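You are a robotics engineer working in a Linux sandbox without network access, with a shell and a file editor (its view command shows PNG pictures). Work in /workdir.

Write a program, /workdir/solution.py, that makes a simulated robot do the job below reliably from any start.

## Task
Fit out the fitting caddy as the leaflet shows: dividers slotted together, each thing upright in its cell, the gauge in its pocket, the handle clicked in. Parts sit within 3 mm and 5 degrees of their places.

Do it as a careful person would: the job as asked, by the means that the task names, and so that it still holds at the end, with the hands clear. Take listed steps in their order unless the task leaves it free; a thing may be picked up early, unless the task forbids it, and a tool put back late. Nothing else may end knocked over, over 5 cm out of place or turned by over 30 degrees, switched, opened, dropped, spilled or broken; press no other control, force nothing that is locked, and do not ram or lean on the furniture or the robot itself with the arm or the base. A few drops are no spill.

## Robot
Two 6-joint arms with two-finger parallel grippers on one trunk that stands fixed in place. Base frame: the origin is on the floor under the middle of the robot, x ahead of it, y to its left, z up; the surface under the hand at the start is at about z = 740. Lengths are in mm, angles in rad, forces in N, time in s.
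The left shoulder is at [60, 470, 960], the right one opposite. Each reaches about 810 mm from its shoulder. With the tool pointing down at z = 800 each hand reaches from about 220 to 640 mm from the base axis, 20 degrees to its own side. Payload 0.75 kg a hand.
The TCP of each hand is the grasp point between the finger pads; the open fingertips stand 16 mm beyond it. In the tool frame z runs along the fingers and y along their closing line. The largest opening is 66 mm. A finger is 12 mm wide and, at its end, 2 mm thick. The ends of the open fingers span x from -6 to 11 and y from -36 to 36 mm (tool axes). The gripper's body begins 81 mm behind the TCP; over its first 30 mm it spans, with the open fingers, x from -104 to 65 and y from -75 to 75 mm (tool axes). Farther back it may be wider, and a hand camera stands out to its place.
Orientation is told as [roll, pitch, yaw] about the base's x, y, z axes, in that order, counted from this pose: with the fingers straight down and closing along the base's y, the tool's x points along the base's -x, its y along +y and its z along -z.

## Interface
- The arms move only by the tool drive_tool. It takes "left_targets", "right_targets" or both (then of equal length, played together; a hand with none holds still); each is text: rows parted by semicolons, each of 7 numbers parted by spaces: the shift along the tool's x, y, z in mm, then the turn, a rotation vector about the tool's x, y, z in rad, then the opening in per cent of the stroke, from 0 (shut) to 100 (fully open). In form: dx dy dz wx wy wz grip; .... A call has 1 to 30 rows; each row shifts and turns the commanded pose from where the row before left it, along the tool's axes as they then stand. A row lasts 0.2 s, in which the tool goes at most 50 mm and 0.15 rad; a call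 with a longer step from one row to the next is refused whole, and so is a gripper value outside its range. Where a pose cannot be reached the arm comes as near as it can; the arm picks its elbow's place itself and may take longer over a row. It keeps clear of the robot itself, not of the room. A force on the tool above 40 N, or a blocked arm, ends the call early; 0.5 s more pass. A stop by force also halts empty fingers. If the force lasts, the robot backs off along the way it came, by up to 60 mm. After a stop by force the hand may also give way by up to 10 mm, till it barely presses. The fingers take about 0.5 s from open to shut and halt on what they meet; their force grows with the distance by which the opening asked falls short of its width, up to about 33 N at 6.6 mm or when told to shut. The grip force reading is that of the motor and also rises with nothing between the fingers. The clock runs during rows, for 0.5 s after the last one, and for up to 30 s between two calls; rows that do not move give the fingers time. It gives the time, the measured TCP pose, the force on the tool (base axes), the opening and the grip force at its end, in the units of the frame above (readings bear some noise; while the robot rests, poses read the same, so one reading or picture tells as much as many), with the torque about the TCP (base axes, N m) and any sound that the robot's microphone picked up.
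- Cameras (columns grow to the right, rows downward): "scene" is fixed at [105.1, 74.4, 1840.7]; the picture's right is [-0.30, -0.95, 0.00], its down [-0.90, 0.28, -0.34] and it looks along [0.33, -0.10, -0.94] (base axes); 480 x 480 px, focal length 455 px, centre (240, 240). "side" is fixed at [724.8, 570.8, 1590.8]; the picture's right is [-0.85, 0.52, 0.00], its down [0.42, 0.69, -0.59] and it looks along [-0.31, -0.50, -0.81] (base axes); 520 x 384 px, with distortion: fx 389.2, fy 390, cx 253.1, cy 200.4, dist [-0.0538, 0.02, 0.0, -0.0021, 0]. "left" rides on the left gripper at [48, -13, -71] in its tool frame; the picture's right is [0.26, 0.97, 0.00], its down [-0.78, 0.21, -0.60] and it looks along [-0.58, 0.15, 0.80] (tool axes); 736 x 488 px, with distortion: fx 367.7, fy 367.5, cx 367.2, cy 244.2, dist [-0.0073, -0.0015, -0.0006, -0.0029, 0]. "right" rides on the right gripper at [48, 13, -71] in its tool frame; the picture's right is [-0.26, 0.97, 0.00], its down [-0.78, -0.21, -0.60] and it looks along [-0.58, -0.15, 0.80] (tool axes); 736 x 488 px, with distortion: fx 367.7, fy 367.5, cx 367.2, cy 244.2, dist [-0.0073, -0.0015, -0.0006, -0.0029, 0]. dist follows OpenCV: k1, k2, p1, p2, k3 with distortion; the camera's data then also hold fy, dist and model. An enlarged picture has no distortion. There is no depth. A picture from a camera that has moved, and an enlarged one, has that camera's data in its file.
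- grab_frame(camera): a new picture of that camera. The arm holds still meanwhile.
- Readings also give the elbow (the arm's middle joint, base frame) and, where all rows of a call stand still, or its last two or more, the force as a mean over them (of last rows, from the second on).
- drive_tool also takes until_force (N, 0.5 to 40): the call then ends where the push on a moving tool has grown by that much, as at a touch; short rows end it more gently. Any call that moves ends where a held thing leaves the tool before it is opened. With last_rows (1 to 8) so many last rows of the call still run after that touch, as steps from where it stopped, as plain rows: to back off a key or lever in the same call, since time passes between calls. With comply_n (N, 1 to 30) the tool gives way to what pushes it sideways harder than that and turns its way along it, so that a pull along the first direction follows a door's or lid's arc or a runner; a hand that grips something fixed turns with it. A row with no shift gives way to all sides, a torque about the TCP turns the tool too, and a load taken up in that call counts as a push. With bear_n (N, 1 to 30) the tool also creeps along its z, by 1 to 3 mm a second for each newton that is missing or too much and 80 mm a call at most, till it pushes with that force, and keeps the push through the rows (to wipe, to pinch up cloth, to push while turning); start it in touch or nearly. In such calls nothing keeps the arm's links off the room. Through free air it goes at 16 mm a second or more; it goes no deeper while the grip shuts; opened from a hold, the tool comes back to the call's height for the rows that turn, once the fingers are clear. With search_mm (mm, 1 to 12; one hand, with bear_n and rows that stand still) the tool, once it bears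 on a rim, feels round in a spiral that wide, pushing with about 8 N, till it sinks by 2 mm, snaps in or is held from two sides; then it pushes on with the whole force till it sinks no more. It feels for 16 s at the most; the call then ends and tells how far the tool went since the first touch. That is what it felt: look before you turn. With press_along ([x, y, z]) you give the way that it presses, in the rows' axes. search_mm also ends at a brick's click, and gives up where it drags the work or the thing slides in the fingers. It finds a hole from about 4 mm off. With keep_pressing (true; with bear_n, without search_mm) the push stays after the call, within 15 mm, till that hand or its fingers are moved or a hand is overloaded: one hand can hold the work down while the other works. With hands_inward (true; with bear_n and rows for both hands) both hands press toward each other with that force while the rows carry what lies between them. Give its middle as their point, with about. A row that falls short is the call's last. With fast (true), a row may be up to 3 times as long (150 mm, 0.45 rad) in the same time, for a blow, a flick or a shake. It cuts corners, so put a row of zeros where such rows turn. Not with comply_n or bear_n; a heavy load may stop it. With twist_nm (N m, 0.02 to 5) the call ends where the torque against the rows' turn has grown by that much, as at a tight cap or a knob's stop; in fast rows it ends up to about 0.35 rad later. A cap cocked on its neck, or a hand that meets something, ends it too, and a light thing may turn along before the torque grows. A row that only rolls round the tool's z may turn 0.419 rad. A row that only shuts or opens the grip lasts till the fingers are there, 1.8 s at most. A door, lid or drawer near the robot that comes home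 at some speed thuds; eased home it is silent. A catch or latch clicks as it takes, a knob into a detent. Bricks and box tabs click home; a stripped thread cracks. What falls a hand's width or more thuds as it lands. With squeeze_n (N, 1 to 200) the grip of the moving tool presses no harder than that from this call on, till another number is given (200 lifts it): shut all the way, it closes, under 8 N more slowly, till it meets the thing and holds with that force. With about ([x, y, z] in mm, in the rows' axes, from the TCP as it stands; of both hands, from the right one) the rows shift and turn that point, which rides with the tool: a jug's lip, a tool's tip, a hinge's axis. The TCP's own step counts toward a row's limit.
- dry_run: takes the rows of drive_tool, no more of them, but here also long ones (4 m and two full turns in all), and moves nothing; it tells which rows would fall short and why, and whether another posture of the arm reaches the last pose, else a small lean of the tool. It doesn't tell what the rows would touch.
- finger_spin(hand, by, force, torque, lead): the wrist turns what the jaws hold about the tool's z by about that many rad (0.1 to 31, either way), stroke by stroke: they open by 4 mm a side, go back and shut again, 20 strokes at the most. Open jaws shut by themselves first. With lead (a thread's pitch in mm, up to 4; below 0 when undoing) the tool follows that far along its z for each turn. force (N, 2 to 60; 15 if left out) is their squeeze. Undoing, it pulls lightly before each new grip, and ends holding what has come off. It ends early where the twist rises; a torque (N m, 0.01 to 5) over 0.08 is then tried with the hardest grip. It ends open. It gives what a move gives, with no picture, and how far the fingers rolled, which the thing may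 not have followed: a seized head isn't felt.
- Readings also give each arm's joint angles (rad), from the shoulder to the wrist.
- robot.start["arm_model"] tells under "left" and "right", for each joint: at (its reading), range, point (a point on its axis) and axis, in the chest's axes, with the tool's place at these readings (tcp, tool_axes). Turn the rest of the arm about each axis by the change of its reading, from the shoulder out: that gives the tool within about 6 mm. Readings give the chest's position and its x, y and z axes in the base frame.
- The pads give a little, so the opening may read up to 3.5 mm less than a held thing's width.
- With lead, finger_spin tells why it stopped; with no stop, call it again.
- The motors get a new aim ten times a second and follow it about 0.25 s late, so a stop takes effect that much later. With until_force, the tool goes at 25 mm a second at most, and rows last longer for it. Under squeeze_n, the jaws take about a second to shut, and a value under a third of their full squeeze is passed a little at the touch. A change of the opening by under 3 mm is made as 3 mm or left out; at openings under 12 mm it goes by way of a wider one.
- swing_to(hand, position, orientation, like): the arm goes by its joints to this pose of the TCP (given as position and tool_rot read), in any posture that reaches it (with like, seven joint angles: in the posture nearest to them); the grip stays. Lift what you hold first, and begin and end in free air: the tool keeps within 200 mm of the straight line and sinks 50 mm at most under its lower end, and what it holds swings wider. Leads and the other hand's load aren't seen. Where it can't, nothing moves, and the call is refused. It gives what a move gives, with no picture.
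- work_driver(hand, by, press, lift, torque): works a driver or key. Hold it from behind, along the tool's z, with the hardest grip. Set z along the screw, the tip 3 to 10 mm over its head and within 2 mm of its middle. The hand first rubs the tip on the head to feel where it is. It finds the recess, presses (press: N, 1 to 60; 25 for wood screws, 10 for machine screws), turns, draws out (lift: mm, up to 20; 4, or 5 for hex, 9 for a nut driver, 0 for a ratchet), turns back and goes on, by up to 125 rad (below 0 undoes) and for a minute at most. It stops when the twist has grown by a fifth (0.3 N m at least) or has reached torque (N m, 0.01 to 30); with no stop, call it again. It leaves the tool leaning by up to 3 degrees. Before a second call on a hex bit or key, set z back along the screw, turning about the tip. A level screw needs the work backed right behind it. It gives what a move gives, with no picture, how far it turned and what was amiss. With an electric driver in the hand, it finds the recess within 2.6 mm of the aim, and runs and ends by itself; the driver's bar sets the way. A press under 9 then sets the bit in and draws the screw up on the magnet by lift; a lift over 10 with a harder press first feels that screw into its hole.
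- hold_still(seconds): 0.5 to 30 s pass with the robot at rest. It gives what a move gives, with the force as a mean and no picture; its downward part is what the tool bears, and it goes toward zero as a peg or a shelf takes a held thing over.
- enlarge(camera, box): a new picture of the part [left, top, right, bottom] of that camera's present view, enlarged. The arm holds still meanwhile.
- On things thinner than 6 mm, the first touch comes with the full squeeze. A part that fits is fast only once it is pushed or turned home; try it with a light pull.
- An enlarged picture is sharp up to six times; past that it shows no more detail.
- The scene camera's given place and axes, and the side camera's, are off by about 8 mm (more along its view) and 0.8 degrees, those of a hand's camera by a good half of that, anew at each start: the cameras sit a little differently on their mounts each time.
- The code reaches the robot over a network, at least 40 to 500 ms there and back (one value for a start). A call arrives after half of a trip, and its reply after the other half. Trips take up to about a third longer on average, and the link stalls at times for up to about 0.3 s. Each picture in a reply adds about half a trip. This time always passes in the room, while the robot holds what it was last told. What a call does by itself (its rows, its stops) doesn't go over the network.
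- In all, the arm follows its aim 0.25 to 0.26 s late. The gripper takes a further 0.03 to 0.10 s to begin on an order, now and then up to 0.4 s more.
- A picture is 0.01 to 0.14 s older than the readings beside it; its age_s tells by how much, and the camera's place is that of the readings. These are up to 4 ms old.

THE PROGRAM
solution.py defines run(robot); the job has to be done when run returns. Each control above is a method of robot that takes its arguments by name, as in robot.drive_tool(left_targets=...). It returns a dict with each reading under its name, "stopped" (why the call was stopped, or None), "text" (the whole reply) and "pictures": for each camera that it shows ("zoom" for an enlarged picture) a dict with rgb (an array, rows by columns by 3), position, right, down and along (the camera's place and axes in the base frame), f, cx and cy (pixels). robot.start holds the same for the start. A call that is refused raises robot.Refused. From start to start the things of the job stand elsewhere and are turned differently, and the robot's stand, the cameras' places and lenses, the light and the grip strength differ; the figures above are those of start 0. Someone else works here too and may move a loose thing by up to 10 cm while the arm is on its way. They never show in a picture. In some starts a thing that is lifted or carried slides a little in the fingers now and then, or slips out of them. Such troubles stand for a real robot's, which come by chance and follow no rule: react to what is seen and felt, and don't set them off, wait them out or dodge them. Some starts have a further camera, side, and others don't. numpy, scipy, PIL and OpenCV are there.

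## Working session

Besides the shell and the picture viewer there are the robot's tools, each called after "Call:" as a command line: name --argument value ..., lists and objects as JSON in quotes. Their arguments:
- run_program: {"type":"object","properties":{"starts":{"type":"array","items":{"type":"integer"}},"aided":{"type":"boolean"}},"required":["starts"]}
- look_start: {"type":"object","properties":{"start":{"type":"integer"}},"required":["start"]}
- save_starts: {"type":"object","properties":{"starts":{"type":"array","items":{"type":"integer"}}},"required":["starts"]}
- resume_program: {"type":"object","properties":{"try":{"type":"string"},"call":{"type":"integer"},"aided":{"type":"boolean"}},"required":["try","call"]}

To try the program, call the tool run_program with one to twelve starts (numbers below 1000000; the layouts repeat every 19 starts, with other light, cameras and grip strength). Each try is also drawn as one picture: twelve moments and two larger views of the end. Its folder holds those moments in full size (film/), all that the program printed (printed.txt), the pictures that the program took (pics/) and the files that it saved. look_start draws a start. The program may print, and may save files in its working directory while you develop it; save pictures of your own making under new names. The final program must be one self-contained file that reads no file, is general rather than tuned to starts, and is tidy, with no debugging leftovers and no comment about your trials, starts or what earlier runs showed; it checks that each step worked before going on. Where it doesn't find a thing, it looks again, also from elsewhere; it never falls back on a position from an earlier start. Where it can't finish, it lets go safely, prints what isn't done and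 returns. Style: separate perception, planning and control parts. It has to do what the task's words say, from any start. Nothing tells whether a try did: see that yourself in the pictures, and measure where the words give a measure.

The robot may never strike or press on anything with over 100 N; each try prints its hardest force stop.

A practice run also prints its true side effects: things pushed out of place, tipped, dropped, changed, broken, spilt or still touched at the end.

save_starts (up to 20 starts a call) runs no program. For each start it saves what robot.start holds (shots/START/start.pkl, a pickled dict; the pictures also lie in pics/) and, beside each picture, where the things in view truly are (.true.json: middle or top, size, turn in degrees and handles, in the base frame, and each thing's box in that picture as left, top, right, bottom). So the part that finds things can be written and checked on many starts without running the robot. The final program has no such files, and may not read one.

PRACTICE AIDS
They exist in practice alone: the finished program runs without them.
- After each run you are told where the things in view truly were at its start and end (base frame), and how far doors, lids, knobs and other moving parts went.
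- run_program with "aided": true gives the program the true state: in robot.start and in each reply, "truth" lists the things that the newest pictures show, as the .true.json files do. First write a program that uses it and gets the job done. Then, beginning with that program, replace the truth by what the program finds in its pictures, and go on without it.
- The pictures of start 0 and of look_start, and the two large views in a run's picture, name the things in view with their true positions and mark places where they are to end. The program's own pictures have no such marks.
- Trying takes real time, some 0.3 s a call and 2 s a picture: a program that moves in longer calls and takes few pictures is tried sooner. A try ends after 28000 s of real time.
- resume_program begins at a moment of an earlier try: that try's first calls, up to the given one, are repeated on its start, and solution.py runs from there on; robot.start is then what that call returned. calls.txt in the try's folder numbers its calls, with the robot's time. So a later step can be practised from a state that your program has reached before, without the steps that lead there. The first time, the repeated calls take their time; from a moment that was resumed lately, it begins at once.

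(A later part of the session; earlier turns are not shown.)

```bash
cd /workdir; cat lib/kin.py lib/arm.py
```

```text
from find import *

# ======================================================================================
# Models of an arm: its kinematics, the lag of its soft joints, and where its hand truly is.
# ======================================================================================

JOINTS = [0, 1, 3, 4, 5, 6]             # the readings that belong to the six joints
WAIST, SHOULDER, ELBOW, FOREARM, WRIST, ROLL = range(6)


class Kinematics:
    """A waist, two links in an upright plane, and a wrist whose three axes meet."""

    UPPER, FORE, HAND = np.array([59.5, 0, 300]), 300.0, 199.7

    def __init__(self, model, chest):
        self.shoulder = np.add(model['point'][1], chest) * Z + np.multiply(model['point'][0], X + Y)
        self.sense = np.sign(model['axis'][0][2])
        self.limits = np.array(model['range'])[JOINTS]

    def links(self, q):
        """The tool's pose, and a point on each joint's axis with its direction."""
        R, axes = np.eye(3), []
        for angle, axis in zip(q, (self.sense * Z, Y, Y, self.sense * Z, Y, self.sense * Z)):
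            axes.append(R @ axis)
            R = R @ turn(axis * angle)
            if len(axes) == 2:
                elbow = self.shoulder + R @ self.UPPER
        wrist = elbow + self.FORE * self.sense * axes[FOREARM]
        points = [self.shoulder, self.shoulder, elbow, wrist, wrist, wrist]
        return pose(R, wrist + self.HAND * R[:, 2]), np.array(points), np.array(axes)

    def forward(self, q):
        return self.links(q)[0]

    def jacobian(self, q):
        T, points, axes = self.links(q)
        return np.vstack([np.cross(axes, T[:3, 3] - points).T, axes.T])

    def inverse(self, T):
        """The joints for this pose with the elbow up; a pose too far off gets a straight arm."""
        x, y, z = T[:3, 3] - self.HAND * T[:3, 2] - self.shoulder
        upper, kink = norm(self.UPPER), np.arctan2(self.UPPER[0], self.UPPER[2])
        bend = np.arccos(np.clip((x * x + y * y + z * z - upper ** 2 - self.FORE ** 2) / (2 * upper * self.FORE), -1, 1))
        waist = np.arctan2(y, x)
        shoulder = np.arctan2(np.hypot(x, y), z) - np.arctan2(self.FORE * np.sin(bend), upper + self.FORE * np.cos(bend)) - kink
        M = turn(-Y * (shoulder + bend + kink)) @ turn(-Z * waist) @ T[:3, :3]
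        return np.array([self.sense * waist, shoulder, bend + kink, self.sense * np.arctan2(M[1, 2], M[0, 2]),
                         np.arccos(np.clip(M[2, 2], -1, 1)), self.sense * np.arctan2(M[2, 1], -M[2, 0])])

    def ease(self, q):
        """The least angle that is left to a joint's limit, a straight elbow or a straight wrist."""
        return min((q - self.limits[:, 0]).min(), (self.limits[:, 1] - q).min(), q[ELBOW] - 0.42, q[WRIST] - 0.12)

    def levers(self, q):
        """For each joint, the levers (m) of the elbow, the wrist and the tool under gravity."""
        T, points, axes = self.links(q)
        weights = np.array([points[ELBOW], points[WRIST], T[:3, 3]])
        levers = np.einsum('jwk,jk->jw', np.cross(weights - points[:, None], -Z), axes) / 1000
        levers[ELBOW:, 0] = 0
        return levers


class Friction:
    """How far each joint rests from its command: gravity pulls it down, and friction holds it
    back by a band. What this leaves unexplained in the latest moves is kept as a bias."""

    SAG = np.array([[0, 0, 0], [17.5, 20, 12.5], [0, 16.2, 10.8], [0, 0, 80], [0, 0, 45], [0, 0, 0]]) / 1000
    BAND = np.array([2.4, 3.0, 6.0, 3.0, 3.0, 3.2]) / 1000
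    STIFFNESS = np.array([60, 230, 200, 15, 37, 15])        # N m per rad

    def __init__(self, kinematics):
        self.kinematics = kinematics
        self.bias = np.zeros(6)

    def sag_and_band(self, q):
        sag = (self.SAG * self.kinematics.levers(q)).sum(1)
        return sag + self.bias, self.BAND + 0.58 * abs(sag) * (np.arange(6) == SHOULDER)

    def command(self, q, push):
        """The command that brings the joints to q, where `push` is the way each moves (-1 to 1)."""
        sag, band = self.sag_and_band(q)
        return q - sag + push * band

    def learn(self, start, commands, reached):
        self.bias *= np.exp(-abs(reached - start))
        sag, band = self.sag_and_band(reached)
        q, moved = start, False
        for command in commands:
            moved = moved | (abs(command + sag - q) > band)
            q = np.clip(q, command + sag - band, command + sag + band)
        self.bias += 0.3 * moved * np.clip(reached - q, -0.008, 0.008)


class PoseError:
    """The twist from where the hand is read to where the cameras saw it: a Gaussian process
    over the joint angles, with offsets of the joints and of the tool as its trend."""

    OFFSETS = np.array([0.4, 0.6, 0.6, 1.5, 1.5, 1.5]) * DEG
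    FIXED, LOCAL, NOISE = (np.repeat([mm, deg * DEG], 3) for mm, deg in ((6, 1.5), (2.5, 0.7), (1.0, 0.3)))

    def __init__(self, kinematics):
        self.kinematics = kinematics
        self.samples = []

    def trend(self, q):
        axes = np.kron(np.eye(2), self.kinematics.forward(q)[:3, :3])
        return np.hstack([self.kinematics.jacobian(q) * self.OFFSETS, axes * self.FIXED, np.diag(self.FIXED)])

    def kernel(self, qs, trends, q, trend):
        near = np.exp(-0.5 * ((np.reshape(qs, (-1, 6)) - q) ** 2 @ [1, 1, 1, 0.4, 0.4, 0.2]) / 0.35 ** 2)
        return trends @ trend.T + np.kron(near[:, None], np.diag(self.LOCAL ** 2))

    def add(self, q, twist, doubt):
        """The newest sample is followed exactly, so that small moves after a look are true to it."""
        self.samples = [s for s in self.samples if norm(s[0] - q) > 0.1][-39:] + [(q, twist, doubt, self.trend(q))]
        self.qs, twists, doubts, trends = zip(*self.samples)
        self.trends = np.vstack(trends)
        K = np.hstack([self.kernel(self.qs, self.trends, q, trend) for q, trend in zip(self.qs, trends)])
        for i, doubt in enumerate(doubts):
            K[6 * i:6 * i + 6, 6 * i:6 * i + 6] += (doubt + np.diag(self.NOISE ** 2)) * (0.003 if i == len(doubts) - 1 else 1)
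        self.inverse = np.linalg.inv(K)
        self.weights = self.inverse @ np.concatenate(twists)

    def predict(self, q):
        """The twist at these joint angles, and its covariance."""
        trend = self.trend(q)
        prior = self.kernel([q], trend, q, trend) + np.diag((0.7 * self.NOISE) ** 2)
        if not self.samples:
            return np.zeros(6), prior
        k = self.kernel(self.qs, self.trends, q, trend)
        return k.T @ self.weights, prior - k.T @ self.inverse @ k
from kin import *

# ======================================================================================
# Control: moving an arm and its fingers.
# ======================================================================================

STROKE = 66.0


class Trouble(Exception):
    """A step did not go as planned."""


class Stopped(Trouble):
    """The robot ended a move early."""


class Hopeless(Trouble):
    """Trying again would not help."""


def above(T, height):
    """The hand's pose T drawn up as steeply as it can be without a move along the fingers' closing line."""
    return shift(*height * unit(Z - T[2, 1] * T[:3, 1])) @ T


class Link:
    """The robot, with its latest readings, and whether it has heard a catch take."""

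    def __init__(self, robot):
        self.robot, self.reading = robot, robot.start
        self.clicked = False

    def move(self, control, **arguments):
        try:
            self.reading = getattr(self.robot, control)(**arguments)
        except self.robot.Refused as refusal:
            raise Trouble(f'the robot refused a move: {refusal}') from refusal
        self.clicked |= any(sound in str(self.reading.get('heard')) for sound in ('snap', 'click'))
        return self.reading['stopped']

    def picture(self, camera, box=None):
        if box is None:
            return self.robot.grab_frame(camera=camera)['pictures'][camera]
        return self.robot.enlarge(camera=camera, box=box)['pictures']['zoom']


class Arm:
    """`read` is the tool's pose by the motors, `aim` its commanded pose, and `hand` stands where
    it is believed to be. Goals are given as joint angles."""

    def __init__(self, link, name):
        self.link, self.name, self.side = link, name, 1 if name == 'left' else -1
        self.kinematics = Kinematics(link.reading['arm_model'][name], link.reading['chest position'])
        self.friction, self.error = Friction(self.kinematics), PoseError(self.kinematics)
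        self.hand = Body(f'{name} hand', hand_solids(STROKE, self.side))
        self.limbs = Body(f'{name} arm', self.hand.solids)
        self.refresh()
        self.camera = Frame(camera_pose(link.reading['pictures'][name]), self.hand)
        self.aim, self.aim_known = self.read, False
        self.opening, self.squeeze = STROKE, 200
        self.held = None

    def refresh(self):
        reading = self.link.reading
        R = Rotation.from_euler('xyz', reading[f'{self.name}_tool_rot']).as_matrix() @ DOWN
        self.read = pose(R, reading[f'{self.name}_position'])
        self.q = self.kinematics.inverse(self.read)
        self.gap, self.force = reading[f'{self.name}_finger_gap'], np.array(reading[f'{self.name}_ft_force'])
        twist, self.doubt = self.error.predict(self.q)
        self.hand.T = nudged(self.read, twist)
        self.hand.set_solids(hand_solids(round(2 * self.gap) / 2, self.side))
        self.limbs.set_solids(self.limb_solids(self.q))

    def limb_solids(self, q):
        points = self.kinematics.links(q)[1]
        reach = 30 * unit(points[WRIST] - points[ELBOW])
        return [Round(points[SHOULDER] - 60 * Z, points[ELBOW] + 30 * Z, 65, 50, 'robot', drawn=False),
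                Round(points[ELBOW] - 2 * reach, points[WRIST] + reach, 50, 42, 'robot', drawn=False)]

    def sighted(self, doubt):
        """Learn from where a picture has just put the hand."""
        self.error.add(self.q, twist_between(self.read, self.hand.T), doubt)
        self.doubt = self.error.predict(self.q)[1]

    def hand_at(self, q):
        return nudged(self.kinematics.forward(q), self.error.predict(q)[0])

    def joints_for(self, T):
        """The joint readings at which the hand truly is at T."""
        q = self.kinematics.inverse(T)
        for _ in range(3):
            q = self.kinematics.inverse(nudged(T, -self.error.predict(q)[0]))
        return q

    def swing(self, q):
        """Go by the joints, in free air; this also makes the commanded pose known."""
        command = self.friction.command(q, 0)
        aim = self.kinematics.forward(command)
        angles = Rotation.from_matrix(aim[:3, :3] @ DOWN).as_euler('xyz')
        stopped = self.link.move('swing_to', hand=self.name, position=aim[:3, 3].tolist(),
                                 orientation=angles.tolist(), like=np.insert(command, 2, 0).tolist())
        self.aim_known = True
        self.arrive(aim, stopped)

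    def arrive(self, aim, stopped):
        self.refresh()
        self.aim = self.read if stopped else aim
        if stopped:
            self.aim_known = False
            raise Stopped(f'the {self.name} arm was stopped: {stopped}')
        if self.held and not self.grips(self.held):
            raise Trouble(f'the {self.held.name} has left the fingers')

    def grips(self, part):
        """Whether the shut fingers stand as far apart as the part is wide."""
        return max(part.width - 6.5, 0.4 * part.width) < self.gap < part.width + 2.5

    def drive(self, commands, free=False):
        """Send joint commands as rows, one to a row; `free` if the hand will touch nothing."""
        aims, last, start = [], self.aim, self.q
        for command in commands:
            twist = twist_between(last, self.kinematics.forward(command))
            count = int(max(norm(twist[:3]) / 48, norm(twist[3:]) / 0.145)) + 1
            aims += [nudged(last, twist * (k + 1) / count) for k in range(count)]
            last = aims[-1]
        for first in range(0, len(aims), 30):
            aim, rows = self.aim, []
            for target in aims[first:first + 30]:
                # Rows are read to 0.1 mm; the next row makes up for what is rounded off.
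                step = inv(aim) @ target
                way, spin = step[:3, 3].round(1), rotvec(step[:3, :3]).round(4)
                aim = aim @ pose(turn(spin), way)
                rows.append(' '.join(f'{value:.4f}' for value in (*way, *spin, 100 * self.opening / STROKE)))
            self.arrive(aim, self.link.move('drive_tool', **{f'{self.name}_targets': '; '.join(rows)}, squeeze_n=self.squeeze))
        if free and self.aim_known:
            self.friction.learn(start, commands, self.q)

    def follow(self, path, free):
        """Go through joint angles. The commands lead by what friction will take, and take that up
        before the move begins, so that the joints start together."""
        path, anchor = np.array(path), self.q
        band = self.friction.sag_and_band(anchor)[1]
        push = np.clip((self.kinematics.inverse(self.aim) - self.friction.command(anchor, 0)) / band, -1, 1)
        ahead = path[min(2, len(path) - 1)] - anchor
        push = np.where(abs(ahead) > 0.003, np.sign(ahead), push)
        commands = [self.friction.command(anchor, push)]
        for q in path:
            moved = abs(q - anchor) > 0.0015
            push, anchor = np.where(moved, np.sign(q - anchor), push), np.where(moved, q, anchor)
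            commands.append(self.friction.command(anchor, push))
        self.drive(commands, free)

    def run(self, legs):
        """Travel the legs of a route, which ends in free air."""
        for leg in legs:
            self.follow(leg[1:], True)
        if not self.aim_known:
            self.swing(legs[-1][-1] if legs else self.q)

    def trace(self, poses, free=False):
        """Take the hand through poses nearby, one to a row; tell how far it stays above the last."""
        start, end = self.q, self.joints_for(poses[-1])
        if norm(poses[-1][:3, 3] - self.hand.p) > 160 or self.kinematics.ease(end) < -0.15:
            raise Trouble(f'the {self.name} hand cannot go straight there')
        line = np.array([self.kinematics.inverse(T) for T in [self.hand.T, *poses]])
        self.follow((line + np.linspace(start - line[0], end - line[-1], len(line)))[1:], free)
        return self.hand.p[2] - poses[-1][2, 3]

    def glide(self, T, step=6.0, free=True):
        return self.trace(between(self.hand.T, T, step), free)

    def lower(self, T, free=True, stride=14.0):
        """Go down to T by stages, and stop where the hand is held up; tell whether it got there."""
        start, twist = self.hand.T, twist_between(self.hand.T, T)
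        count = int(norm(twist[:3]) / stride) + 1
        return all(self.glide(nudged(start, twist * (k + 1) / count), 4.0, free) < 6 for k in range(count))

    def rise(self, height):
        self.glide(shift(0, 0, height) @ self.hand.T if self.held else above(self.hand.T, height), 5.0)

    def settle(self, goal, points, tolerance, tries=5):
        """Rock the joints that stick off the goal, ever less, until the points (in the tool's frame)
        miss their places by less than the tolerance; heights count little."""
        T, J = self.kinematics.forward(goal), self.kinematics.jacobian(goal)
        effects = np.array([J[:3] - cross_matrix(T[:3, :3] @ p) @ J[3:] for p in points]) * [[1], [1], [0.3]]
        fading = np.linspace(1, 0, 13) * (-1) ** np.arange(13)
        for _ in range(tries):
            miss = goal - self.q
            if norm(effects @ miss, axis=1).max() < tolerance:
                break
            each = norm(effects, axis=1).max(0) * abs(miss)
            rocked = each > min(0.6 * tolerance, 0.7 * each.max())
            centre = self.friction.command(np.where(rocked, goal, self.q), 0)
            swing = rocked * np.sign(miss) * (self.friction.sag_and_band(goal)[1] * 1.3 + 0.003)
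            self.drive([centre + share * swing for share in fading], True)
        return norm(effects @ (goal - self.q), axis=1).max()

    def press(self, q, force):
        """Bear on what the fingers touch at the joint angles q: each joint gives its share of the force."""
        torques = self.kinematics.jacobian(q)[:3].T @ force / 1000
        self.drive([self.friction.command(q, np.clip(torques, -1, 1)) + torques / self.friction.STIFFNESS] * 3)

    def set_opening(self, gap, squeeze=None):
        self.opening, self.squeeze = float(np.clip(gap, 0, STROKE)), squeeze or self.squeeze
        self.drive([self.kinematics.inverse(self.aim)] * 3)
```

```bash
cd /workdir; cat lib/eyes.py lib/plan.py
```

```text
from arm import *

# ======================================================================================
# Perception 3: keeping track of the parts and the hands.
# ======================================================================================

PLATFORM = Body('platform', [box((-300, 180), (-640, 640), (700, 833), 'robot', drawn=False)])
TILES = [(x, y) for x in (370, 640) for y in (-450, -150, 150, 450)]
SURE = 0.3                              # the least credit at which a part counts as seen


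class Eyes:
    def __init__(self, link, kit, arms):
        self.link, self.kit, self.arms = link, kit, arms
        pictures = link.reading['pictures']
        self.overhead = Frame(camera_pose(pictures['scene']))
        cameras = {'scene': self.overhead, **{arm.name: arm.camera for arm in arms}}
        self.lenses = {name: View(pictures[name], frame) for name, frame in cameras.items()}
        self.robot = [PLATFORM] + [body for arm in arms for body in (arm.hand, arm.limbs)]
        self.known = []

    def view(self, camera, points=None):
        """A new picture, enlarged on the points if there are any, with the robot masked."""
        lens, box = self.lenses[camera], None
        if points is not None:
            pixels = lens.project(points)
            size = lens.size * np.clip((np.ptp(pixels, axis=0) / lens.size).max(), 1 / 6, 1)
            corner = np.clip((pixels.min(0) + pixels.max(0) - size) / 2, 0, lens.size - size)
            box = [int(value) for value in (*corner, *(corner + size))]
        view = View(self.link.picture(camera, box), lens.parent)
        if camera == 'scene':
            view.hide(self.robot, 0.012 * view.focal[0])
        else:
            view.hide([lens.parent.parent], 0.015 * view.focal[0])
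        return view

    def family(self, root):
        return [root] + [part for part in self.known if part.parent is root]

    def standing(self):
        """The parts that rest on the table."""
        return [part for part in self.known if part.parent is None]

    def forget(self, root):
        self.known = [part for part in self.known if root not in part.chain()]

    def missing(self):
        return [part for part in self.kit.parts if part.parent is None and part not in self.known]

    def overhead_views(self):
        square = 205 * np.array([X, Y, -X, -Y])
        return [self.view('scene')] + [self.view('scene', square + [x, y, TABLE]) for x, y in TILES]

    def find(self, roots, views, toppled=False):
        """Search the views for parts that are missing."""
        for root in roots:
            bodies = [root] + [part for part in self.kit.steps if part.parent is root]
            if search(bodies, views, self.known, root.rests if toppled else root.rests[:1]) > SURE:
                self.known += bodies

    def confirm(self, views, least_sight=0.2):
        """Follow small shifts of what stands on the table, and forget what has visibly gone."""
        for root in self.standing():
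            chosen, bodies = sharpest(views, apply(root.T, root.centre), 1 + (root.radius > 60)), self.family(root)
            fit = Fit(chosen, bodies, self.known, {root: spread(3, 8 if root.radius < 60 else 1.5)[:, FLAT]})
            sure = credit(fit.explore().refine(), bodies, np.nan, least_sight)
            if not sure > SURE:
                fit.undo()
            if sure < 0.75 * SURE:
                self.forget(root)

    def glance(self):
        """Whether the loose things, as far as they are in sight from above, are still where they were."""
        things = [part for part in self.standing() if part in self.kit.things]
        if things:
            view = self.view('scene', np.vstack([corners(part, 15) for part in things]))
            for thing in things:
                fit = Fit([view], [thing], self.known, {thing: spread(2.5, 3)[:, FLAT]}).refine((3.0, 1.5))
                sure = credit(fit, [thing], 1.0, 0.7)
                fit.undo()
                if sure < 0.6 * SURE:
                    return False
        return True

    def level_overhead(self, views):
        """Correct the overhead camera's height and tilt by the sizes and heights of the parts."""
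        free = {part: spread(30, 5)[:, FLAT] for part in self.standing()}
        free[self.overhead] = spread(15, 0.8)[:, 2:5]
        return Fit(views[1:], self.known, self.known, free).refine((2.5, 2.0, 1.1))

    def calibrate(self, arm):
        """Find how the camera sits on the hand, by the edges of the open fingers against two backgrounds."""
        views = [self.lenses[arm.name], View(self.link.picture(arm.name), arm.camera)]
        fit = Fit(views, [arm.hand], [arm.hand], {arm.camera: spread([4, 4, 8], 0.3, arm.camera.T[:3, :3])})
        trials = []
        for depth in (0, -1, 1, -2, 2):
            fit.adopt(depth * np.eye(6)[2])
            trials.append((fit.explore().explore().refine().support()[0], fit.state))
        fit.adopt(max(trials, key=lambda trial: trial[0])[1])
        return fit.refine()

    def locate(self, arm, view, freedom):
        return Fit([view], self.known, self.known + self.robot, {arm.hand: freedom}).explore().refine()

    def register(self):
        """Find both hands in the overhead camera's map, and shift the map into the robot's frame."""
        fits = [self.locate(arm, self.view(arm.name), spread(14, 2.5)) for arm in self.arms]
        offset = np.mean([arm.read[:3, 3] - arm.hand.p for arm in self.arms], axis=0) * (X + Y)
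        for frame in self.standing() + [self.overhead] + [arm.hand for arm in self.arms]:
            frame.T = shift(*offset) @ frame.T
        for arm, fit in zip(self.arms, fits):
            arm.sighted(fit.doubt(arm.hand))

    def look(self, arm, part, observer, freedom):
        """See where the arm's hand and the part truly are, through its own camera and that of
        an observer. `freedom` is how far the part may be from where it is believed to be.
        Tell whether it was seen; if not, nothing is learnt."""
        watchers = [arm] + [observer] * (observer is not None)
        views = [self.view(arm.name)]
        if observer:
            rim = along_edges(corners(self.kit.caddy, 8)[1::2], 30)
            rim = rim[np.argsort(norm(rim - part.p, axis=1))[:len(rim) // 2]]
            views.append(self.view(observer.name, np.vstack([corners(part, 28), rim])))
        others = [body for body in self.known if part not in body.chain()]
        free = {body: spread(1.5, 0.4 if body.radius > 60 else 3)[:, FLAT] for body in others
                if body.parent is None and any(view.faces(body) for view in views)}
        free.update({watcher.hand: np.linalg.cholesky(watcher.doubt) for watcher in watchers})
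        free[part] = freedom
        trials = []
        for width in (1.0, 2.5):
            fit = Fit(views, self.known, self.known + self.robot, {frame: width * S for frame, S in free.items()})
            if observer:
                fit.explore([observer.hand], others)
            fit.explore([arm.hand]).explore([part]).refine()
            shares = [share for share, weight in (fit.support(part, view) for view in views) if weight > 8]
            clarity = min(shares + [fit.support()[0]])
            trials.append((clarity + fit.support()[0] - 0.01 * width, fit, fit.state, fit.support()[0], presence(fit, part)))
            fit.undo()
            if clarity > SURE + 0.07:
                break
        _, fit, state, overall, own = max(trials, key=lambda trial: trial[0])
        self.fit = fit
        if overall < SURE or own < SURE * (0.6 if part.parent in (arm.hand, self.kit.caddy) else 1):
            return False
        fit.adopt(state)
        for watcher in watchers:
            watcher.sighted(fit.doubt(watcher.hand))
        return True

    def inspect(self, watchers):
        """Measure all that is in the caddy through these hands' cameras; tell which things are gone."""
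        caddy, inside = self.kit.caddy, self.family(self.kit.caddy)[1:]
        views = [self.view(arm.name, np.vstack([corners(part, 20) for part in [caddy] + inside])) for arm in watchers]
        free = {arm.hand: 1.5 * np.linalg.cholesky(arm.doubt) for arm in watchers}
        free.update({part: 1.5 * freedom_at_rest(part) for part in [caddy] + inside})
        fit = Fit(views, [caddy] + inside, self.known + self.robot, free)
        for frame in [arm.hand for arm in watchers] + inside:
            fit.explore([frame])
        self.fit = fit.refine()
        return [part for part in inside if part in self.kit.things and presence(fit, part) < 0.6 * SURE]


def presence(fit, part):
    """How sure it is that the part is there: by its edges, or where those are faint, by its colours too."""
    return max(fit.support(part)[0], credit(fit, [part]))


def freedom_at_rest(part):
    """How far a part may have shifted while it stood on the table, in a cell or in a slot."""
    if part.radius < 60 or part.parent is None:
        return spread(2, 2 if part.radius < 60 else 0.5)[:, FLAT]
    if part.parent.name == 'caddy':
        return spread([0.6, 0.5, 1], [1, 0.5, 0.3], part.T[:3, :3])
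    return spread([1.5, 0.6, 0.3], [6 if part.parent.name == 'rack' else 1.5, 0.2, 0.3], part.T[:3, :3])


def corners(part, margin=0.0):
    """The corners of the box around a part."""
    spans = [(-part.length / 2 - margin, part.length / 2 + margin), (-part.width / 2 - margin, part.width / 2 + margin),
             (0, part.height + margin)]
    return apply(part.T, list(itertools.product(*spans)))
from eyes import *

# ======================================================================================
# Planning: room for the hand, grips, routes, and where the other hand watches from.
# ======================================================================================

PADS = np.array([3.5, 0, 9])            # where the fingers bear on a thing, in the tool's frame
LEANS = np.array([0, 12, -12, 21, -21, 28, 35, 41]) * DEG
RIGHTING_LEANS = np.array([35, 45, 55]) * DEG       # for a thing that lies on its side
LEAFLET = np.array([-np.sin(60 * DEG), 0, np.cos(60 * DEG)])    # the normal of its leaning face
CRUISING_ROOM = 36.0                    # the soft arms stray this far at the most while they travel
HANDING_OVER = 3.0                      # what it costs to pass a thing on to the other arm

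# `start` and `goal` are the twins of the part's poses for which the grip holds.
Transfer = collections.namedtuple('Transfer', 'cost arm grip start goal')


@functools.lru_cache(maxsize=None)
def hand_points(gap, side):
    """Points on the hand, and the room that each should keep for what isn't known of its turn."""
    clouds = [along_edges(solid.points, 4 if solid.material == 'finger' else 16) for solid in hand_solids(gap, side)]
    points = np.vstack(clouds)
    points = points[np.unique((points / 2.5).round(), axis=0, return_index=True)[1]]
    return points, 0.05 * np.maximum(-points[:, 2], 0)


def leaning(yaw, lean, point=(0, 0, 0)):
    """The hand with its pads at the point, turned by the yaw, its fingers leaning toward +x."""
    R = turn(Z * yaw) @ turn(-Y * lean) @ DOWN
    return pose(R, point - R @ PADS)


def twins(part, T):
    """The poses in which the part looks as it does at T."""
    return [T @ upright(0, 0, 0, yaw) for yaw in np.arange(0, 2 * np.pi - 0.01, part.period or 15 * DEG)]


class Planner:
    def __init__(self, kit, eyes):
        self.kit, self.eyes, self.arms = kit, eyes, eyes.arms
        self.table = None                   # an outline within which there surely is table

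    def other(self, arm):
        return self.arms[1 - self.arms.index(arm)]

    def obstacles(self, arm, without=None):
        return [part for part in self.eyes.known if part is not without and arm.hand not in part.chain()] + [PLATFORM]

    def room(self, points, margins, bodies, reach, limit=25.0):
        """The least distance of the points from the bodies, the table and the leaflet, which may
        stand just behind the handle's stand or behind x = reach."""
        foot = np.array([max(reach + 35, self.kit.stand.p[0] + 60), 0, TABLE])
        behind = np.maximum((points - foot) @ LEAFLET, points[:, 2] - 1015)
        least = min(limit, (np.minimum(points[:, 2] - TABLE, behind) - margins).min())
        low, high = points.min(0), points.max(0)
        for body in bodies:
            centre = apply(body.T, body.centre)
            if norm(centre - np.clip(centre, low, high)) > body.radius + least + 8:
                continue
            near = norm(points - centre, axis=1) < body.radius + least + margins
            if isinstance(body, Part):
                near &= points[:, 2] < corners(body)[:, 2].max() + least + margins
            if near.any():
                least = min(least, (body.distance(points[near]) - margins[near]).min())
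        return least

    def hand_room(self, arm, T, gap, bodies, reach, limit=25.0):
        points, margins = hand_points(round(gap), arm.side)
        return self.room(apply(T, points), margins, bodies, reach, limit)

    def pose_cost(self, arm, T, gap, bodies):
        """How awkward it is to have the hand there; infinite where it can't be."""
        if arm.kinematics.ease(arm.kinematics.inverse(T)) < -0.05:
            return np.inf
        q = arm.joints_for(T)
        ease = min(arm.kinematics.ease(q), arm.kinematics.ease(arm.joints_for(shift(0, 0, 50) @ T)) + 0.03)
        room = self.hand_room(arm, T, gap, bodies, T[0, 3], 12.0) if ease > 0.05 else -1
        if room < 0:
            return np.inf
        return (max(0.3 - ease, 0) / 0.12) ** 2 + (4 / (room + 1)) ** 2 + 0.3 * q[FOREARM] ** 2 + 0.12 * q[ROLL] ** 2

    def opening(self, arm, part, T, play):
        """How wide the fingers may stand around the part, with the hand at T."""
        bodies = self.obstacles(arm, part)
        gaps = np.minimum(part.width + np.linspace(play, 5, 7), STROKE)
        return next((gap for gap in gaps if self.hand_room(arm, T, gap, bodies, T[0, 3]) > 1.5), gaps[-1])

    def nearest_twin(self, arm, part, goal):
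        """The twin of the goal to which the hand brings the held part most easily."""
        bodies = self.obstacles(arm)
        return min(twins(part, goal), key=lambda T: (self.pose_cost(arm, T @ inv(part.local), part.width + part.play[1], bodies),
                                                     norm(rotvec((inv(part.T) @ T)[:3, :3]))))

    def astride(self, handle):
        """The arm that best presses on the handle's bar, and its pose just above that in the handle's frame."""
        options = [((lean / (25 * DEG)) ** 2 + (roll / (15 * DEG)) ** 2, arm,
                    twin @ pose(turn(X * roll), BAR * Z) @ leaning(0, lean, 24 * Z))
                   for arm in self.arms for twin in twins(handle, np.eye(4)) for lean in LEANS for roll in (0, 15 * DEG, -15 * DEG)]
        cost, arm, grip = min(((cost + self.pose_cost(arm, handle.T @ grip, STROKE, self.obstacles(arm, handle)), arm, grip)
                               for cost, arm, grip in options), key=lambda option: option[0])
        if np.isinf(cost):
            raise Trouble('the handle is out of reach')
        return arm, grip

    def grips(self, part, start):
        """Poses of the hand in the part's frame, each with its cost."""
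        if tilt_of(start) > 1:
            return [(abs(lean - 45 * DEG), leaning(0, lean, (0, 0, min(part.grip_height, 0.62 * part.height))))
                    for lean in RIGHTING_LEANS]
        return [((np.hypot(lean, roll) / (25 * DEG)) ** 2 + abs(x) / 40,
                 pose(turn(X * roll), (x, 0, part.grip_height)) @ leaning(0, lean))
                for lean in LEANS for x in part.grip_places for roll in part.grip_rolls]

    def transfer(self, arm, part, start, goal, bound=np.inf):
        """The best way, if any costs less than the bound, for this arm to bring the part from the
        start to the goal (None: only to take hold of it)."""
        bodies, best = self.obstacles(arm, part), Transfer(bound, None, None, None, None)
        stops = [(start, part.play[part.parent is self.kit.caddy])] + [(goal, part.play[1])] * (goal is not None)
        for cost, grip in sorted(self.grips(part, start), key=lambda option: option[0]):
            ends = [None, None]
            for k, (T, play) in reversed(list(enumerate(stops))):
                if cost < best.cost:
                    extra, ends[k] = min(((self.pose_cost(arm, twin @ grip, part.width + play, bodies), twin)
                                          for twin in twins(part, T)), key=lambda option: option[0])
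                    cost += extra
            if cost < best.cost:
                best = Transfer(cost, arm, grip, *ends)
        return best

    def cheapest(self, part, start, goal, bound=np.inf):
        best = Transfer(bound, None, None, None, None)
        for arm in sorted(self.arms, key=lambda arm: norm(arm.kinematics.shoulder - start[:3, 3])):
            best = min(best, self.transfer(arm, part, start, goal, best.cost), key=lambda way: way.cost)
        return best

    def next_transfer(self, part):
        """Straight to the part's place (True), or to a spot on the table where it is taken anew (False)."""
        goal = self.kit.caddy.T @ part.place
        upright_now = tilt_of(part.T) < 1
        best = self.cheapest(part, part.T, goal) if upright_now else Transfer(np.inf, None, None, None, None)
        direct = True
        if part in self.kit.things and best.cost > HANDING_OVER + 2:
            for spot in self.free_spots(part)[:3 if np.isfinite(best.cost) else 6]:
                second = self.cheapest(part, spot, goal, best.cost - HANDING_OVER)
                if second.arm:
                    first = self.cheapest(part, part.T, spot, best.cost - HANDING_OVER - second.cost)
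                    if first.arm:
                        best, direct = first._replace(cost=first.cost + second.cost + HANDING_OVER), False
        return best, direct

    def rack_slide(self, plate):
        """How far the rack has to slide along itself, toward the robot, to bring the plate well within reach."""
        rack, best = self.kit.rack, (np.inf, 0)
        home, others = rack.T, [body for body in self.obstacles(self.arms[0]) if rack not in body.chain()]
        for distance in np.array([0, 25, 45, 65, 90]) * -np.sign(home[0, 1]):
            rack.T = home @ shift(0, distance, 0)
            outline = np.vstack([along_edges(corners(part), 15) for part in self.eyes.family(rack)[1:]])
            if distance and min(body.distance(outline).min() for body in others) < 6:
                break
            cost = self.cheapest(plate, plate.T, self.kit.caddy.T @ plate.place).cost
            best = min(best, (cost + (abs(distance) / 30 + 2) * (distance != 0), distance))
            if best[0] < abs(distance) / 30 + 3:
                break
        rack.T = home
        return best[1]

    def free_spots(self, part):
        """Poses on the table with room around them, first those that both arms reach best."""
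        grid = np.array(list(itertools.product(range(240, 560, 15), range(-300, 300, 15), [TABLE + 4])), float)
        room = np.min([body.distance(grid) for body in self.obstacles(self.arms[0], part)], axis=0)
        edges = self.table.equations
        on_table = (grid[:, :2] @ edges[:, :2].T + edges[:, 2]).max(1) < -15
        reach = np.max([norm(grid - arm.kinematics.shoulder, axis=1) for arm in self.arms], axis=0)
        cost, spots = np.where(on_table & (room > part.length / 2 + 17), reach - 1.2 * np.minimum(room, 60), np.inf), []
        while np.isfinite(cost.min()) and len(spots) < 6:
            x, y, _ = point = grid[cost.argmin()]
            spots += [upright(x, y, TABLE, yaw_of(self.kit.caddy.T))]
            cost[norm(grid - point, axis=1) < 40] = np.inf
        return spots

    def route(self, arm, goal):
        """Legs of joint angles that take the hand, and what it holds, clear of everything to the goal."""
        kinematics, other = arm.kinematics, self.other(arm)
        points, margins = hand_points(round(max(arm.gap, arm.opening)), arm.side)
        if arm.held:
            cloud = apply(inv(arm.hand.T), along_edges(corners(arm.held), 15))
            points, margins = np.vstack([points, cloud]), np.r_[margins, 0.04 * norm(cloud, axis=1)]
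        ends = [arm.q, goal]
        errors = [arm.error.predict(q)[0] for q in ends]
        reach = max(kinematics.forward(q)[0, 3] for q in ends)
        bodies, best = self.obstacles(arm), (-np.inf, None)

        def room(q, share):
            T = nudged(kinematics.forward(q), errors[0] + share * (errors[1] - errors[0]))
            return min(self.room(apply(T, points), margins, bodies, reach, CRUISING_ROOM), self.apart(arm, q, T, (other.hand, other.limbs)) - 5)

        low = min(kinematics.forward(q)[2, 3] for q in ends)
        for lift, tuck in itertools.product((0, 25, 50, 80, 120, 170, 240), (0, 120)):
            raised = [[lifted(kinematics, q, z) for z in np.linspace(0, max(low + lift - kinematics.forward(q)[2, 3], 0), 6)]
                      for q in ends]
            way = blend(kinematics, raised[0][-1], raised[1][-1], tuck)
            if min(kinematics.ease(q) for q in raised[0] + raised[1] + way) < min(0, *map(kinematics.ease, ends)) - 1e-6:
                continue
            least = min(room(q, k / len(way)) for k, q in enumerate(way))
            if least > best[0] + 2:
                best = (least, [leg for leg in (raised[0], way, raised[1][::-1]) if abs(leg[0] - leg[-1]).max() > 1e-3])
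            if least > CRUISING_ROOM - 2:
                break
        return best[1] if best[0] > 12 else None

    def apart(self, arm, q, T, bodies):
        """The distance between the arm, at these joints with its hand at T, and the other arm's bodies."""
        elbow, wrist = arm.kinematics.links(q)[1][[ELBOW, WRIST]]
        points = np.vstack([apply(T, hand_points(STROKE, arm.side)[0][::12]), np.linspace(elbow, wrist, 8)])
        margins = np.r_[np.zeros(len(points) - 8), np.full(8, 45)]
        return min((body.distance(points) - margins).min() for body in bodies)

    def aimed(self, arm, target, azimuth, elevation, distance):
        """Joint angles at which the arm's camera sees the target between its open fingers."""
        mount = arm.camera.local
        ray = turn(Z * azimuth) @ turn(-Y * elevation) @ -X
        R = Rotation.align_vectors([ray, np.cross(Z, ray)], [mount[:3, :3] @ window(arm), Y], [np.inf, 1])[0].as_matrix()
        return arm.joints_for(pose(R, target - distance * ray - R @ mount[:3, 3]))

    def clear(self, arm, q, other_bodies):
        T = arm.hand_at(q)
        return (arm.kinematics.ease(q) > 0.1 and self.hand_room(arm, T, STROKE, self.obstacles(arm), 0) > 20
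                and self.apart(arm, q, T, other_bodies) > 70)

    def overview(self, arm, target):
        """Joint angles for a steep look at the target from the arm's own side, if there are any."""
        other, home = self.other(arm), arm.kinematics.shoulder - target
        for elevation, distance, aside in itertools.product((62, 52, 42), (340, 420), (0, -25, 25)):
            q = self.aimed(arm, target, np.arctan2(home[1], home[0]) + aside * DEG * arm.side, elevation * DEG, distance)
            if self.clear(arm, q, (other.hand, other.limbs)):
                return q
        return None

    def viewpoint(self, observer, part, T):
        """Joint angles from which the observer sees the caddy and the held part well, once that is at T."""
        worker, stages = self.other(observer), []
        for height in (12, 75):
            hand = shift(0, 0, height) @ T @ inv(part.local)
            stages += [Body('hand', worker.hand.solids, hand), Body('arm', worker.limb_solids(worker.joints_for(hand)))]
        marks = [apply(shift(0, 0, 25) @ T @ inv(part.T), along_edges(corners(part, 1), 25)),
                 along_edges(corners(self.kit.caddy)[1::2], 25)]
        target = (2 * marks[0].mean(0) + marks[1].mean(0)) / 3
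        options = [observer.q] + [self.aimed(observer, target, azimuth * DEG * observer.side, elevation * DEG, distance)
                                  for azimuth in range(54, 200, 18) for elevation, distance in ((33, 440), (45, 420), (58, 400))]
        best = (-np.inf, None)
        for q in options:
            hand = Body('hand', hand_solids(STROKE, observer.side), observer.hand_at(q))
            camera = hand.T @ observer.camera.local
            eye, ray = camera[:3, 3], unit(target - camera[:3, 3])
            if ray @ camera[:3, :3] @ window(observer) < 0.96 or norm(eye - target) > 520 or not self.clear(observer, q, stages):
                continue
            seen = [np.mean(cast(stages[:2] + [hand] + hiding, eye, unit(points - eye))[0] > norm(points - eye, axis=1))
                    for points, hiding in zip(marks, (self.obstacles(worker, part), []))]
            across = abs(ray @ T[:3, 1]) if part.radius > 60 else 0.55
            worth = seen[0] + 0.6 * seen[1] - 0.3 * abs(ray[2]) - 0.8 * (across - 0.55) ** 2 + 0.1 * (q is observer.q)
            best = max(best, (worth, q), key=lambda option: option[0])
        return best[1]


def window(arm):
    """The line of sight between the open fingers, in the camera's frame."""
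    return unit([-0.09 * arm.side, 0.12, 1])


def lifted(kinematics, q, height):
    """The joints for the same pose higher up, drawn back as far as the arm's length demands."""
    T, wrist = kinematics.forward(q), kinematics.links(q)[1][WRIST] - kinematics.shoulder
    level = np.sqrt(max(max(norm(wrist), 590) ** 2 - (wrist[2] + height) ** 2, 0))
    back = max(norm(wrist[:2]) - level, 0) * unit(wrist[:2])
    return kinematics.inverse(shift(*-back, height) @ T)


def blend(kinematics, a, b, tuck):
    """From joints a to joints b, starting and stopping gently: the wrist goes straight, or bowed
    toward the shoulder by `tuck`, while its own joints turn evenly."""
    start, end = (kinematics.links(q)[1][WRIST] for q in (a, b))
    inward = unit((kinematics.shoulder - (start + end) / 2) * (X + Y))
    count = int(max(norm(end - start) / 26, abs(b - a).max() / 0.09)) + 2
    way = []
    for share in (1 - np.cos(np.linspace(0, np.pi, count + 1))) / 2:
        wrist = start + share * (end - start) + inward * tuck * 4 * share * (1 - share)
        way.append(np.r_[kinematics.inverse(pose(DOWN, wrist - kinematics.HAND * Z))[:3], (a + share * (b - a))[3:]])
    return way
```

```bash
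cd /workdir; cat lib/job.py
```

```text
from plan import *

# ======================================================================================
# The job: skills made of looking, planning and moving, and the order in which they are used.
# ======================================================================================

HOVER = 45.0
SCOUTED = [(x, y) for y in (0, 220, 440) for x in (330, 560)]      # on an arm's own side


def misplacement(part, goal):
    """The twist from the nearest twin of the goal to the part, in that twin's axes."""
    local = inv(goal) @ part.T
    yaw = yaw_of(local)
    twin = upright(0, 0, 0, yaw - (wrap(yaw, part.period) if part.period else 0))
    return twist_between(np.eye(4), inv(twin) @ local)


def righted(T):
    """The pose that a part takes between the fingers if it only leans."""
    return upright(*T[:3, 3], yaw_of(T)) if tilt_of(T) < 0.6 else T


class Skills:
    def __init__(self, robot):
        self.link, self.kit = Link(robot), Kit()
        self.arms = [Arm(self.link, name) for name in ('left', 'right')]
        self.eyes = Eyes(self.link, self.kit, self.arms)
        self.planner = Planner(self.kit, self.eyes)
        self.rack_drawn = 0.0

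    def parking(self, arm):
        return arm.kinematics.inverse(leaning(-0.5 * arm.side, 0, (170, 475 * arm.side, 1120)))

    def park(self, arm):
        if abs(arm.q - self.parking(arm)).max() > 0.1:
            self.travel(arm, self.parking(arm))

    def travel(self, arm, goal):
        other = self.planner.other(arm)
        free = self.planner.apart(arm, goal, arm.hand_at(goal), (other.hand, other.limbs)) > 60
        legs = self.planner.route(arm, goal) if free else None
        if legs is None and not other.held and abs(other.q - self.parking(other)).max() > 0.1:
            way_out = self.planner.route(other, self.parking(other))
            if way_out is not None:
                other.run(way_out)
                legs = self.planner.route(arm, goal)
        if legs is None:
            raise Trouble(f'no free way for the {arm.name} hand')
        arm.run(legs)

    def reach(self, arm, goal):
        """Travel with an empty hand, open so that its camera sees."""
        arm.opening = STROKE
        self.travel(arm, goal)

    def see(self, arm, part, observer=None, loose=1.0):
        if arm.held is part:
            freedom = spread([1, 0.4, 1], [1, 1.2, 0.7], arm.hand.T[:3, :3], arm.hand.p - part.p)
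        else:
            freedom = freedom_at_rest(part)
        if not self.eyes.look(arm, part, observer, loose * freedom):
            raise Trouble(f'the {part.name} is not where it should be')

    def approach(self, arm, part, grip):
        """Look at the part from above, lower the open fingers to it, and look again."""
        def goal():
            return righted(part.T) @ grip

        self.reach(arm, arm.joints_for(above(goal(), HOVER)))
        self.see(arm, part)
        arm.opening = self.planner.opening(arm, part, goal(), part.play[0])
        arm.glide(above(goal(), 25))
        if not arm.lower(goal()):
            raise Trouble(f'the fingers landed on something at the {part.name}')
        for _ in range(3):
            arm.settle(arm.joints_for(goal()), [PADS], 1.3, 3)
            self.see(arm, part, loose=0.6)
            if norm(apply(arm.hand.T, PADS) - apply(goal(), PADS)) < 2.2:
                break

    def grasp(self, arm, part, grip):
        self.approach(arm, part, grip)
        arm.set_opening(0, part.squeeze)
        part.T = righted(part.T)
        if not arm.grips(part):
            raise Trouble(f'the fingers did not shut on the {part.name}')

    def take(self, arm, part, grip):
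        self.grasp(arm, part, grip)
        part.ride(arm.hand)
        # The fingers have centred the part, and turned it flat between them.
        part.set_local(nudged(inv(grip), twist_between(inv(grip), part.local) * [1, 0, 1, 0, 1, 0]))
        arm.held = part
        arm.rise(HOVER)

    def let_go(self, arm, support):
        part, arm.held = arm.held, None
        part.ride(support)
        arm.set_opening(self.planner.opening(arm, part, arm.hand.T, 20))

    def slide_rack(self, distance):
        """Slide the rack along itself, by the plate in it that is easiest to reach."""
        rack = self.kit.rack
        way, plate = min(((self.planner.cheapest(plate, righted(plate.T), None), plate) for plate in self.eyes.family(rack)[1:]),
                         key=lambda option: option[0].cost + option[1].p[0] / 100)
        if way.arm is None:
            raise Trouble('the rack is out of reach')
        plate.T, arm = way.start, way.arm
        self.grasp(arm, plate, way.grip)
        before = rack.p
        rack.ride(arm.hand)
        try:
            arm.glide(shift(*(distance * rack.T[:3, 1] + 1.5 * Z)) @ arm.hand.T, 4.0, False)
        finally:
            rack.ride(None)
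            rack.T = upright(*rack.p[:2], TABLE, yaw_of(rack.T))
            self.rack_drawn += (rack.p - before) @ rack.T[:3, 1]
        arm.set_opening(plate.width + plate.play[0])
        arm.rise(HOVER)
        self.see(arm, rack, loose=2.0)

    def bring(self, arm, part, T):
        """Carry the held part to T, and have the other hand watch; tell that hand, if it can."""
        self.travel(arm, arm.joints_for(T @ inv(part.local)))
        observer = self.planner.other(arm)
        view = self.planner.viewpoint(observer, part, shift(0, 0, TABLE + FLOOR - T[2, 3]) @ T)
        if view is None:
            return None
        if view is not observer.q:
            self.reach(observer, view)
        return observer

    def set_down(self, arm, part, support, place):
        """Stand a thing at its place in the caddy, or (with no support) on the table."""
        def goal():
            return support.T @ place if support else place

        def hand_for(height):
            return shift(0, 0, height) @ goal() @ inv(part.local)

        foot = [part.local[:3, 3]]
        observer = self.bring(arm, part, shift(0, 0, 65 if support else 40) @ goal())
        self.see(arm, part, observer, 2.0)
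        arm.glide(hand_for(36))
        arm.settle(arm.joints_for(hand_for(36)), foot, 2.0, 4)
        if not arm.lower(hand_for(5)):
            raise Trouble(f'the {part.name} caught on something')
        self.see(arm, part, observer)
        for _ in range(5):
            if support:
                arm.settle(arm.joints_for(hand_for(5)), foot, 0.8, 4)
            arm.glide(hand_for(-1), 3.0, False)
            self.see(arm, part, observer)
            miss = misplacement(part, goal())
            if not support or (norm(miss[:2]) < 1.5 and abs(miss[5]) < 2.5 * DEG):
                break
            arm.glide(hand_for(5), 3.0)
        self.let_go(arm, support)
        part.T = upright(*part.p[:2], goal()[2, 3], yaw_of(part.T))
        arm.rise(HOVER)
        self.see(arm, part, observer)

    def slot_in(self, arm, part, place):
        """Put a plate or the handle in by one end first. That end gropes for its slot short of its
        place and is pushed home, which lines up the other; this sways a little as it comes down."""
        caddy = self.kit.caddy
        end = np.sign((arm.kinematics.shoulder - caddy.p) @ (caddy.T @ place)[:3, 0])
        tips = np.array([[end * part.tip, 0, 0], [-end * part.tip, 0, 0]])

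        def part_at(height, slant, along, aside=0.0, sway=0.0):
            tip = tips[0] + [end * along, aside, RIM + height - place[2, 3]]
            return caddy.T @ place @ pose(turn((Y * end * slant + Z * sway) / (2 * part.tip)), tip) @ shift(*-tips[0])

        def hand_for(*stage):
            return part_at(*stage) @ inv(part.local)

        def measure(loose=1.0):
            """For both ends: how far they are along the slot, beside it, and above the rim."""
            self.see(arm, part, observer, loose)
            return (apply(inv(caddy.T @ place) @ part.T, tips) - tips) * [end, 1, 1] + [0, 0, place[2, 3] - RIM]

        def move_through(stages):
            arm.trace(between(arm.hand.T, hand_for(*stages[0]), 1.5) + [hand_for(*stage) for stage in stages[1:]])

        observer = self.bring(arm, part, part_at(40, 9, 0))
        ends = measure(2.0)
        for _ in range(10):
            if ends[:, 2].max() < -2.5:
                break
            if ends[0, 2] < -2.5:
                sways = 2.0 * np.sin(np.arange(14) * np.pi / 2) * (np.arange(14) < 12)
                move_through(np.c_[np.linspace((-5, 9, part.setback, 0), (-11, 2, part.setback, 0), 14), sways])
            else:
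                poised = (4, 9, -part.setback)
                arm.glide(hand_for(*poised))
                for _ in range(3):
                    arm.settle(arm.joints_for(hand_for(*poised)), apply(part.local, tips), 0.7)
                    if abs(measure()[:, :2] - [-part.setback, 0]).max() < 1.1:
                        break
                stages = np.linspace((0, 9, -part.setback, 0), (-6, 10, -part.setback, 0), 22)
                phase = np.arange(18) * 2 * np.pi / 4.5
                stages[2:20, 2:] += np.c_[np.cos(phase), np.sin(phase)] * np.linspace(0.3, 1, 18)[:, None] * part.groping
                move_through(stages)
            ends = measure()
        else:
            raise Trouble(f'the {part.name} does not go in')
        arm.lower(hand_for(place[2, 3] - RIM - 1.5, 0, 0), False)
        measure()
        self.let_go(arm, caddy)
        arm.rise(HOVER)
        self.see(arm, part, observer, 2.0)

    def click_in(self):
        """Set the fingertips astride the handle's bar, and press ever harder until it clicks."""
        handle = self.kit.handle
        arm, grip = self.planner.astride(handle)
        self.approach(arm, handle, grip)
        arm.set_opening(handle.width / 2 + 1, handle.squeeze)
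        arm.glide(above(handle.T @ grip, -11), 2.0, False)
        touch = arm.q
        for force in range(6, 40, 5):
            arm.press(touch, -force * Z)
            if self.link.clicked:
                break
        arm.press(touch, 0 * Z)
        arm.rise(HOVER)
        if not self.link.clicked:
            raise Trouble('the handle has not clicked')

    def put_aside(self, arm):
        """Let go of the held part on a free spot of the table, or else on what lies under it."""
        part = arm.held
        with contextlib.suppress(Trouble):
            for spot in self.planner.free_spots(part)[:1]:
                self.travel(arm, arm.joints_for(shift(0, 0, HOVER) @ self.planner.nearest_twin(arm, part, spot) @ inv(part.local)))
        with contextlib.suppress(Trouble):
            arm.lower(shift(0, 0, TABLE - part.p[2]) @ arm.hand.T, False)
        self.let_go(arm, None)
        self.eyes.forget(part)
        arm.rise(HOVER)


class Job(Skills):
    def __init__(self, robot):
        super().__init__(robot)
        self.troubled = False

    def insist(self, step, done, tries=7):
        """Repeat the step until it is done, and recover from trouble in between; tell whether it is."""
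        for _ in range(tries):
            try:
                if self.troubled:
                    self.recover()
                if done():
                    return True
                step()
            except Hopeless as trouble:
                print(f'Giving up a step: {trouble}.')
                break
            except Trouble as trouble:
                print(f'Trying again: {trouble}.')
                self.troubled = True
        return done()

    def once(self, step):
        """Get through the step once without trouble."""
        passed = []
        return self.insist(lambda: passed.append(step()), lambda: bool(passed), 3)

    def survey(self):
        for arm in self.arms:
            arm.swing(self.parking(arm))
            self.eyes.calibrate(arm)
        views = self.eyes.overhead_views()
        self.eyes.find(self.eyes.missing(), views)
        if not self.eyes.known:
            raise Trouble('nothing is seen on the table')
        self.eyes.level_overhead(views)
        self.eyes.register()
        self.planner.table = ConvexHull(np.vstack([corners(part)[:, :2] for part in self.eyes.standing()]))

    def review(self):
        """Get the free arms out of the way and look at everything anew from above."""
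        for arm in self.arms:
            if not arm.held:
                self.park(arm)
        views = self.eyes.overhead_views()
        self.eyes.confirm(views)
        self.eyes.find(self.eyes.missing(), views, toppled=True)

    def seek(self, part):
        """Look for a missing part from above, and then through the hands' cameras."""
        self.review()
        for arm, (x, y) in itertools.product(self.arms, SCOUTED):
            if part in self.eyes.known:
                return
            viewpoint = None if arm.held else self.planner.overview(arm, np.array([x, y * arm.side, TABLE]))
            if viewpoint is not None:
                self.reach(arm, viewpoint)
                view = self.eyes.view(arm.name)
                self.eyes.locate(arm, view, np.linalg.cholesky(arm.doubt))
                self.eyes.find(part.chain()[-1:], [view], toppled=True)
        if part not in self.eyes.known:
            raise Hopeless(f'the {part.name} was not found')

    def recover(self):
        """After trouble: get the hands free, and find out where everything is."""
        for arm in self.arms:
            if arm.held is self.kit.handle and self.link.clicked:
                self.let_go(arm, self.kit.caddy)
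            if arm.held and not arm.grips(arm.held):
                self.eyes.forget(arm.held)
                arm.held.ride(None)
                arm.held = None
            if not arm.held and arm.opening < 1:
                arm.set_opening(arm.gap + 10)
            if arm.hand.p[2] < TABLE + 160:
                arm.rise(min(HOVER, TABLE + 170 - arm.hand.p[2]))
        self.troubled = False
        self.review()

    def seated(self, part):
        if part.parent is not self.kit.caddy or part not in self.eyes.known:
            return False
        miss = misplacement(part, self.kit.caddy.T @ part.place)
        return norm(miss[:3]) < (6 if part is self.kit.handle else 2.2) and norm(miss[3:]) < 4 * DEG

    def in_place(self, part):
        if part is self.kit.handle:
            return part.parent is self.kit.caddy and self.link.clicked
        return self.seated(part)

    def move_part(self, part):
        """One carry: to the part's place, or to a spot from where it gets there better."""
        part.T = righted(part.T)
        if part.parent is self.kit.rack:
            distance = self.planner.rack_slide(part)
            if distance:
                self.slide_rack(distance)
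        way, direct = self.planner.next_transfer(part)
        if way.arm is None:
            raise Trouble(f'the {part.name} is out of reach')
        part.T, place = way.start, inv(self.kit.caddy.T) @ way.goal
        self.link.clicked &= part is not self.kit.handle
        self.take(way.arm, part, way.grip)
        if direct:
            self.place(way.arm, part, place)
        else:
            self.set_down(way.arm, part, None, way.goal)

    def place(self, arm, part, place):
        if part in self.kit.things:
            self.set_down(arm, part, self.kit.caddy, place)
        else:
            self.slot_in(arm, part, place)

    def advance(self, part):
        """Do what comes next for this part."""
        caddy = self.kit.caddy
        holder = next((arm for arm in self.arms if arm.held is part), None)
        if caddy not in self.eyes.known or part not in self.eyes.known:
            self.seek(part if caddy in self.eyes.known else caddy)
        elif holder:
            self.place(holder, part, inv(caddy.T) @ self.planner.nearest_twin(holder, part, caddy.T @ part.place))
        elif part is self.kit.handle and self.seated(part):
            self.click_in()
        else:
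            if not self.eyes.glance():
                self.review()
            if part in self.eyes.known:
                self.move_part(part)

    def fit(self, parts):
        """Bring the parts to their places, as far as that can be done."""
        for part in parts:
            self.insist(lambda: self.advance(part), lambda: self.in_place(part))
            for arm in self.arms:
                if arm.held:
                    self.once(lambda: arm.held and self.put_aside(arm))
            if part in self.kit.dividers and not self.in_place(part):
                raise Hopeless('the other parts depend on the dividers')

    def inspect(self):
        """Measure what is in the caddy, with both hands' cameras."""
        watchers = []
        self.withdraw()
        for arm in self.arms:
            viewpoint = self.planner.overview(arm, self.kit.caddy.p + 40 * Z)
            if viewpoint is not None:
                self.reach(arm, viewpoint)
                watchers.append(arm)
        for part in self.eyes.inspect(watchers):
            self.eyes.forget(part)
            part.ride(None)

    def withdraw(self):
        for arm in self.arms:
            self.park(arm)

    def work(self):
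        if not self.once(self.survey):
            return
        for part in self.eyes.missing():
            self.insist(lambda: self.seek(part), lambda: part in self.eyes.known, 2)
        self.assemble()

    def assemble(self):
        kit = self.kit
        self.fit(kit.dividers + kit.things)
        self.once(self.inspect)
        self.fit(kit.things)
        self.insist(lambda: self.slide_rack(-self.rack_drawn), lambda: abs(self.rack_drawn) < 30, 3)
        self.fit([kit.gauge, kit.handle])
        self.once(self.inspect)
        self.fit(kit.things + [kit.gauge, kit.handle])


def run(robot):
    job = Job(robot)
    try:
        job.work()
    except Hopeless as trouble:
        print(f'Stopping: {trouble}.')
    job.once(job.withdraw)
    undone = [part.name for part in job.kit.steps if not job.in_place(part)]
    print(f'Not in place: {", ".join(undone)}.' if undone else 'The caddy is fitted out.')
```

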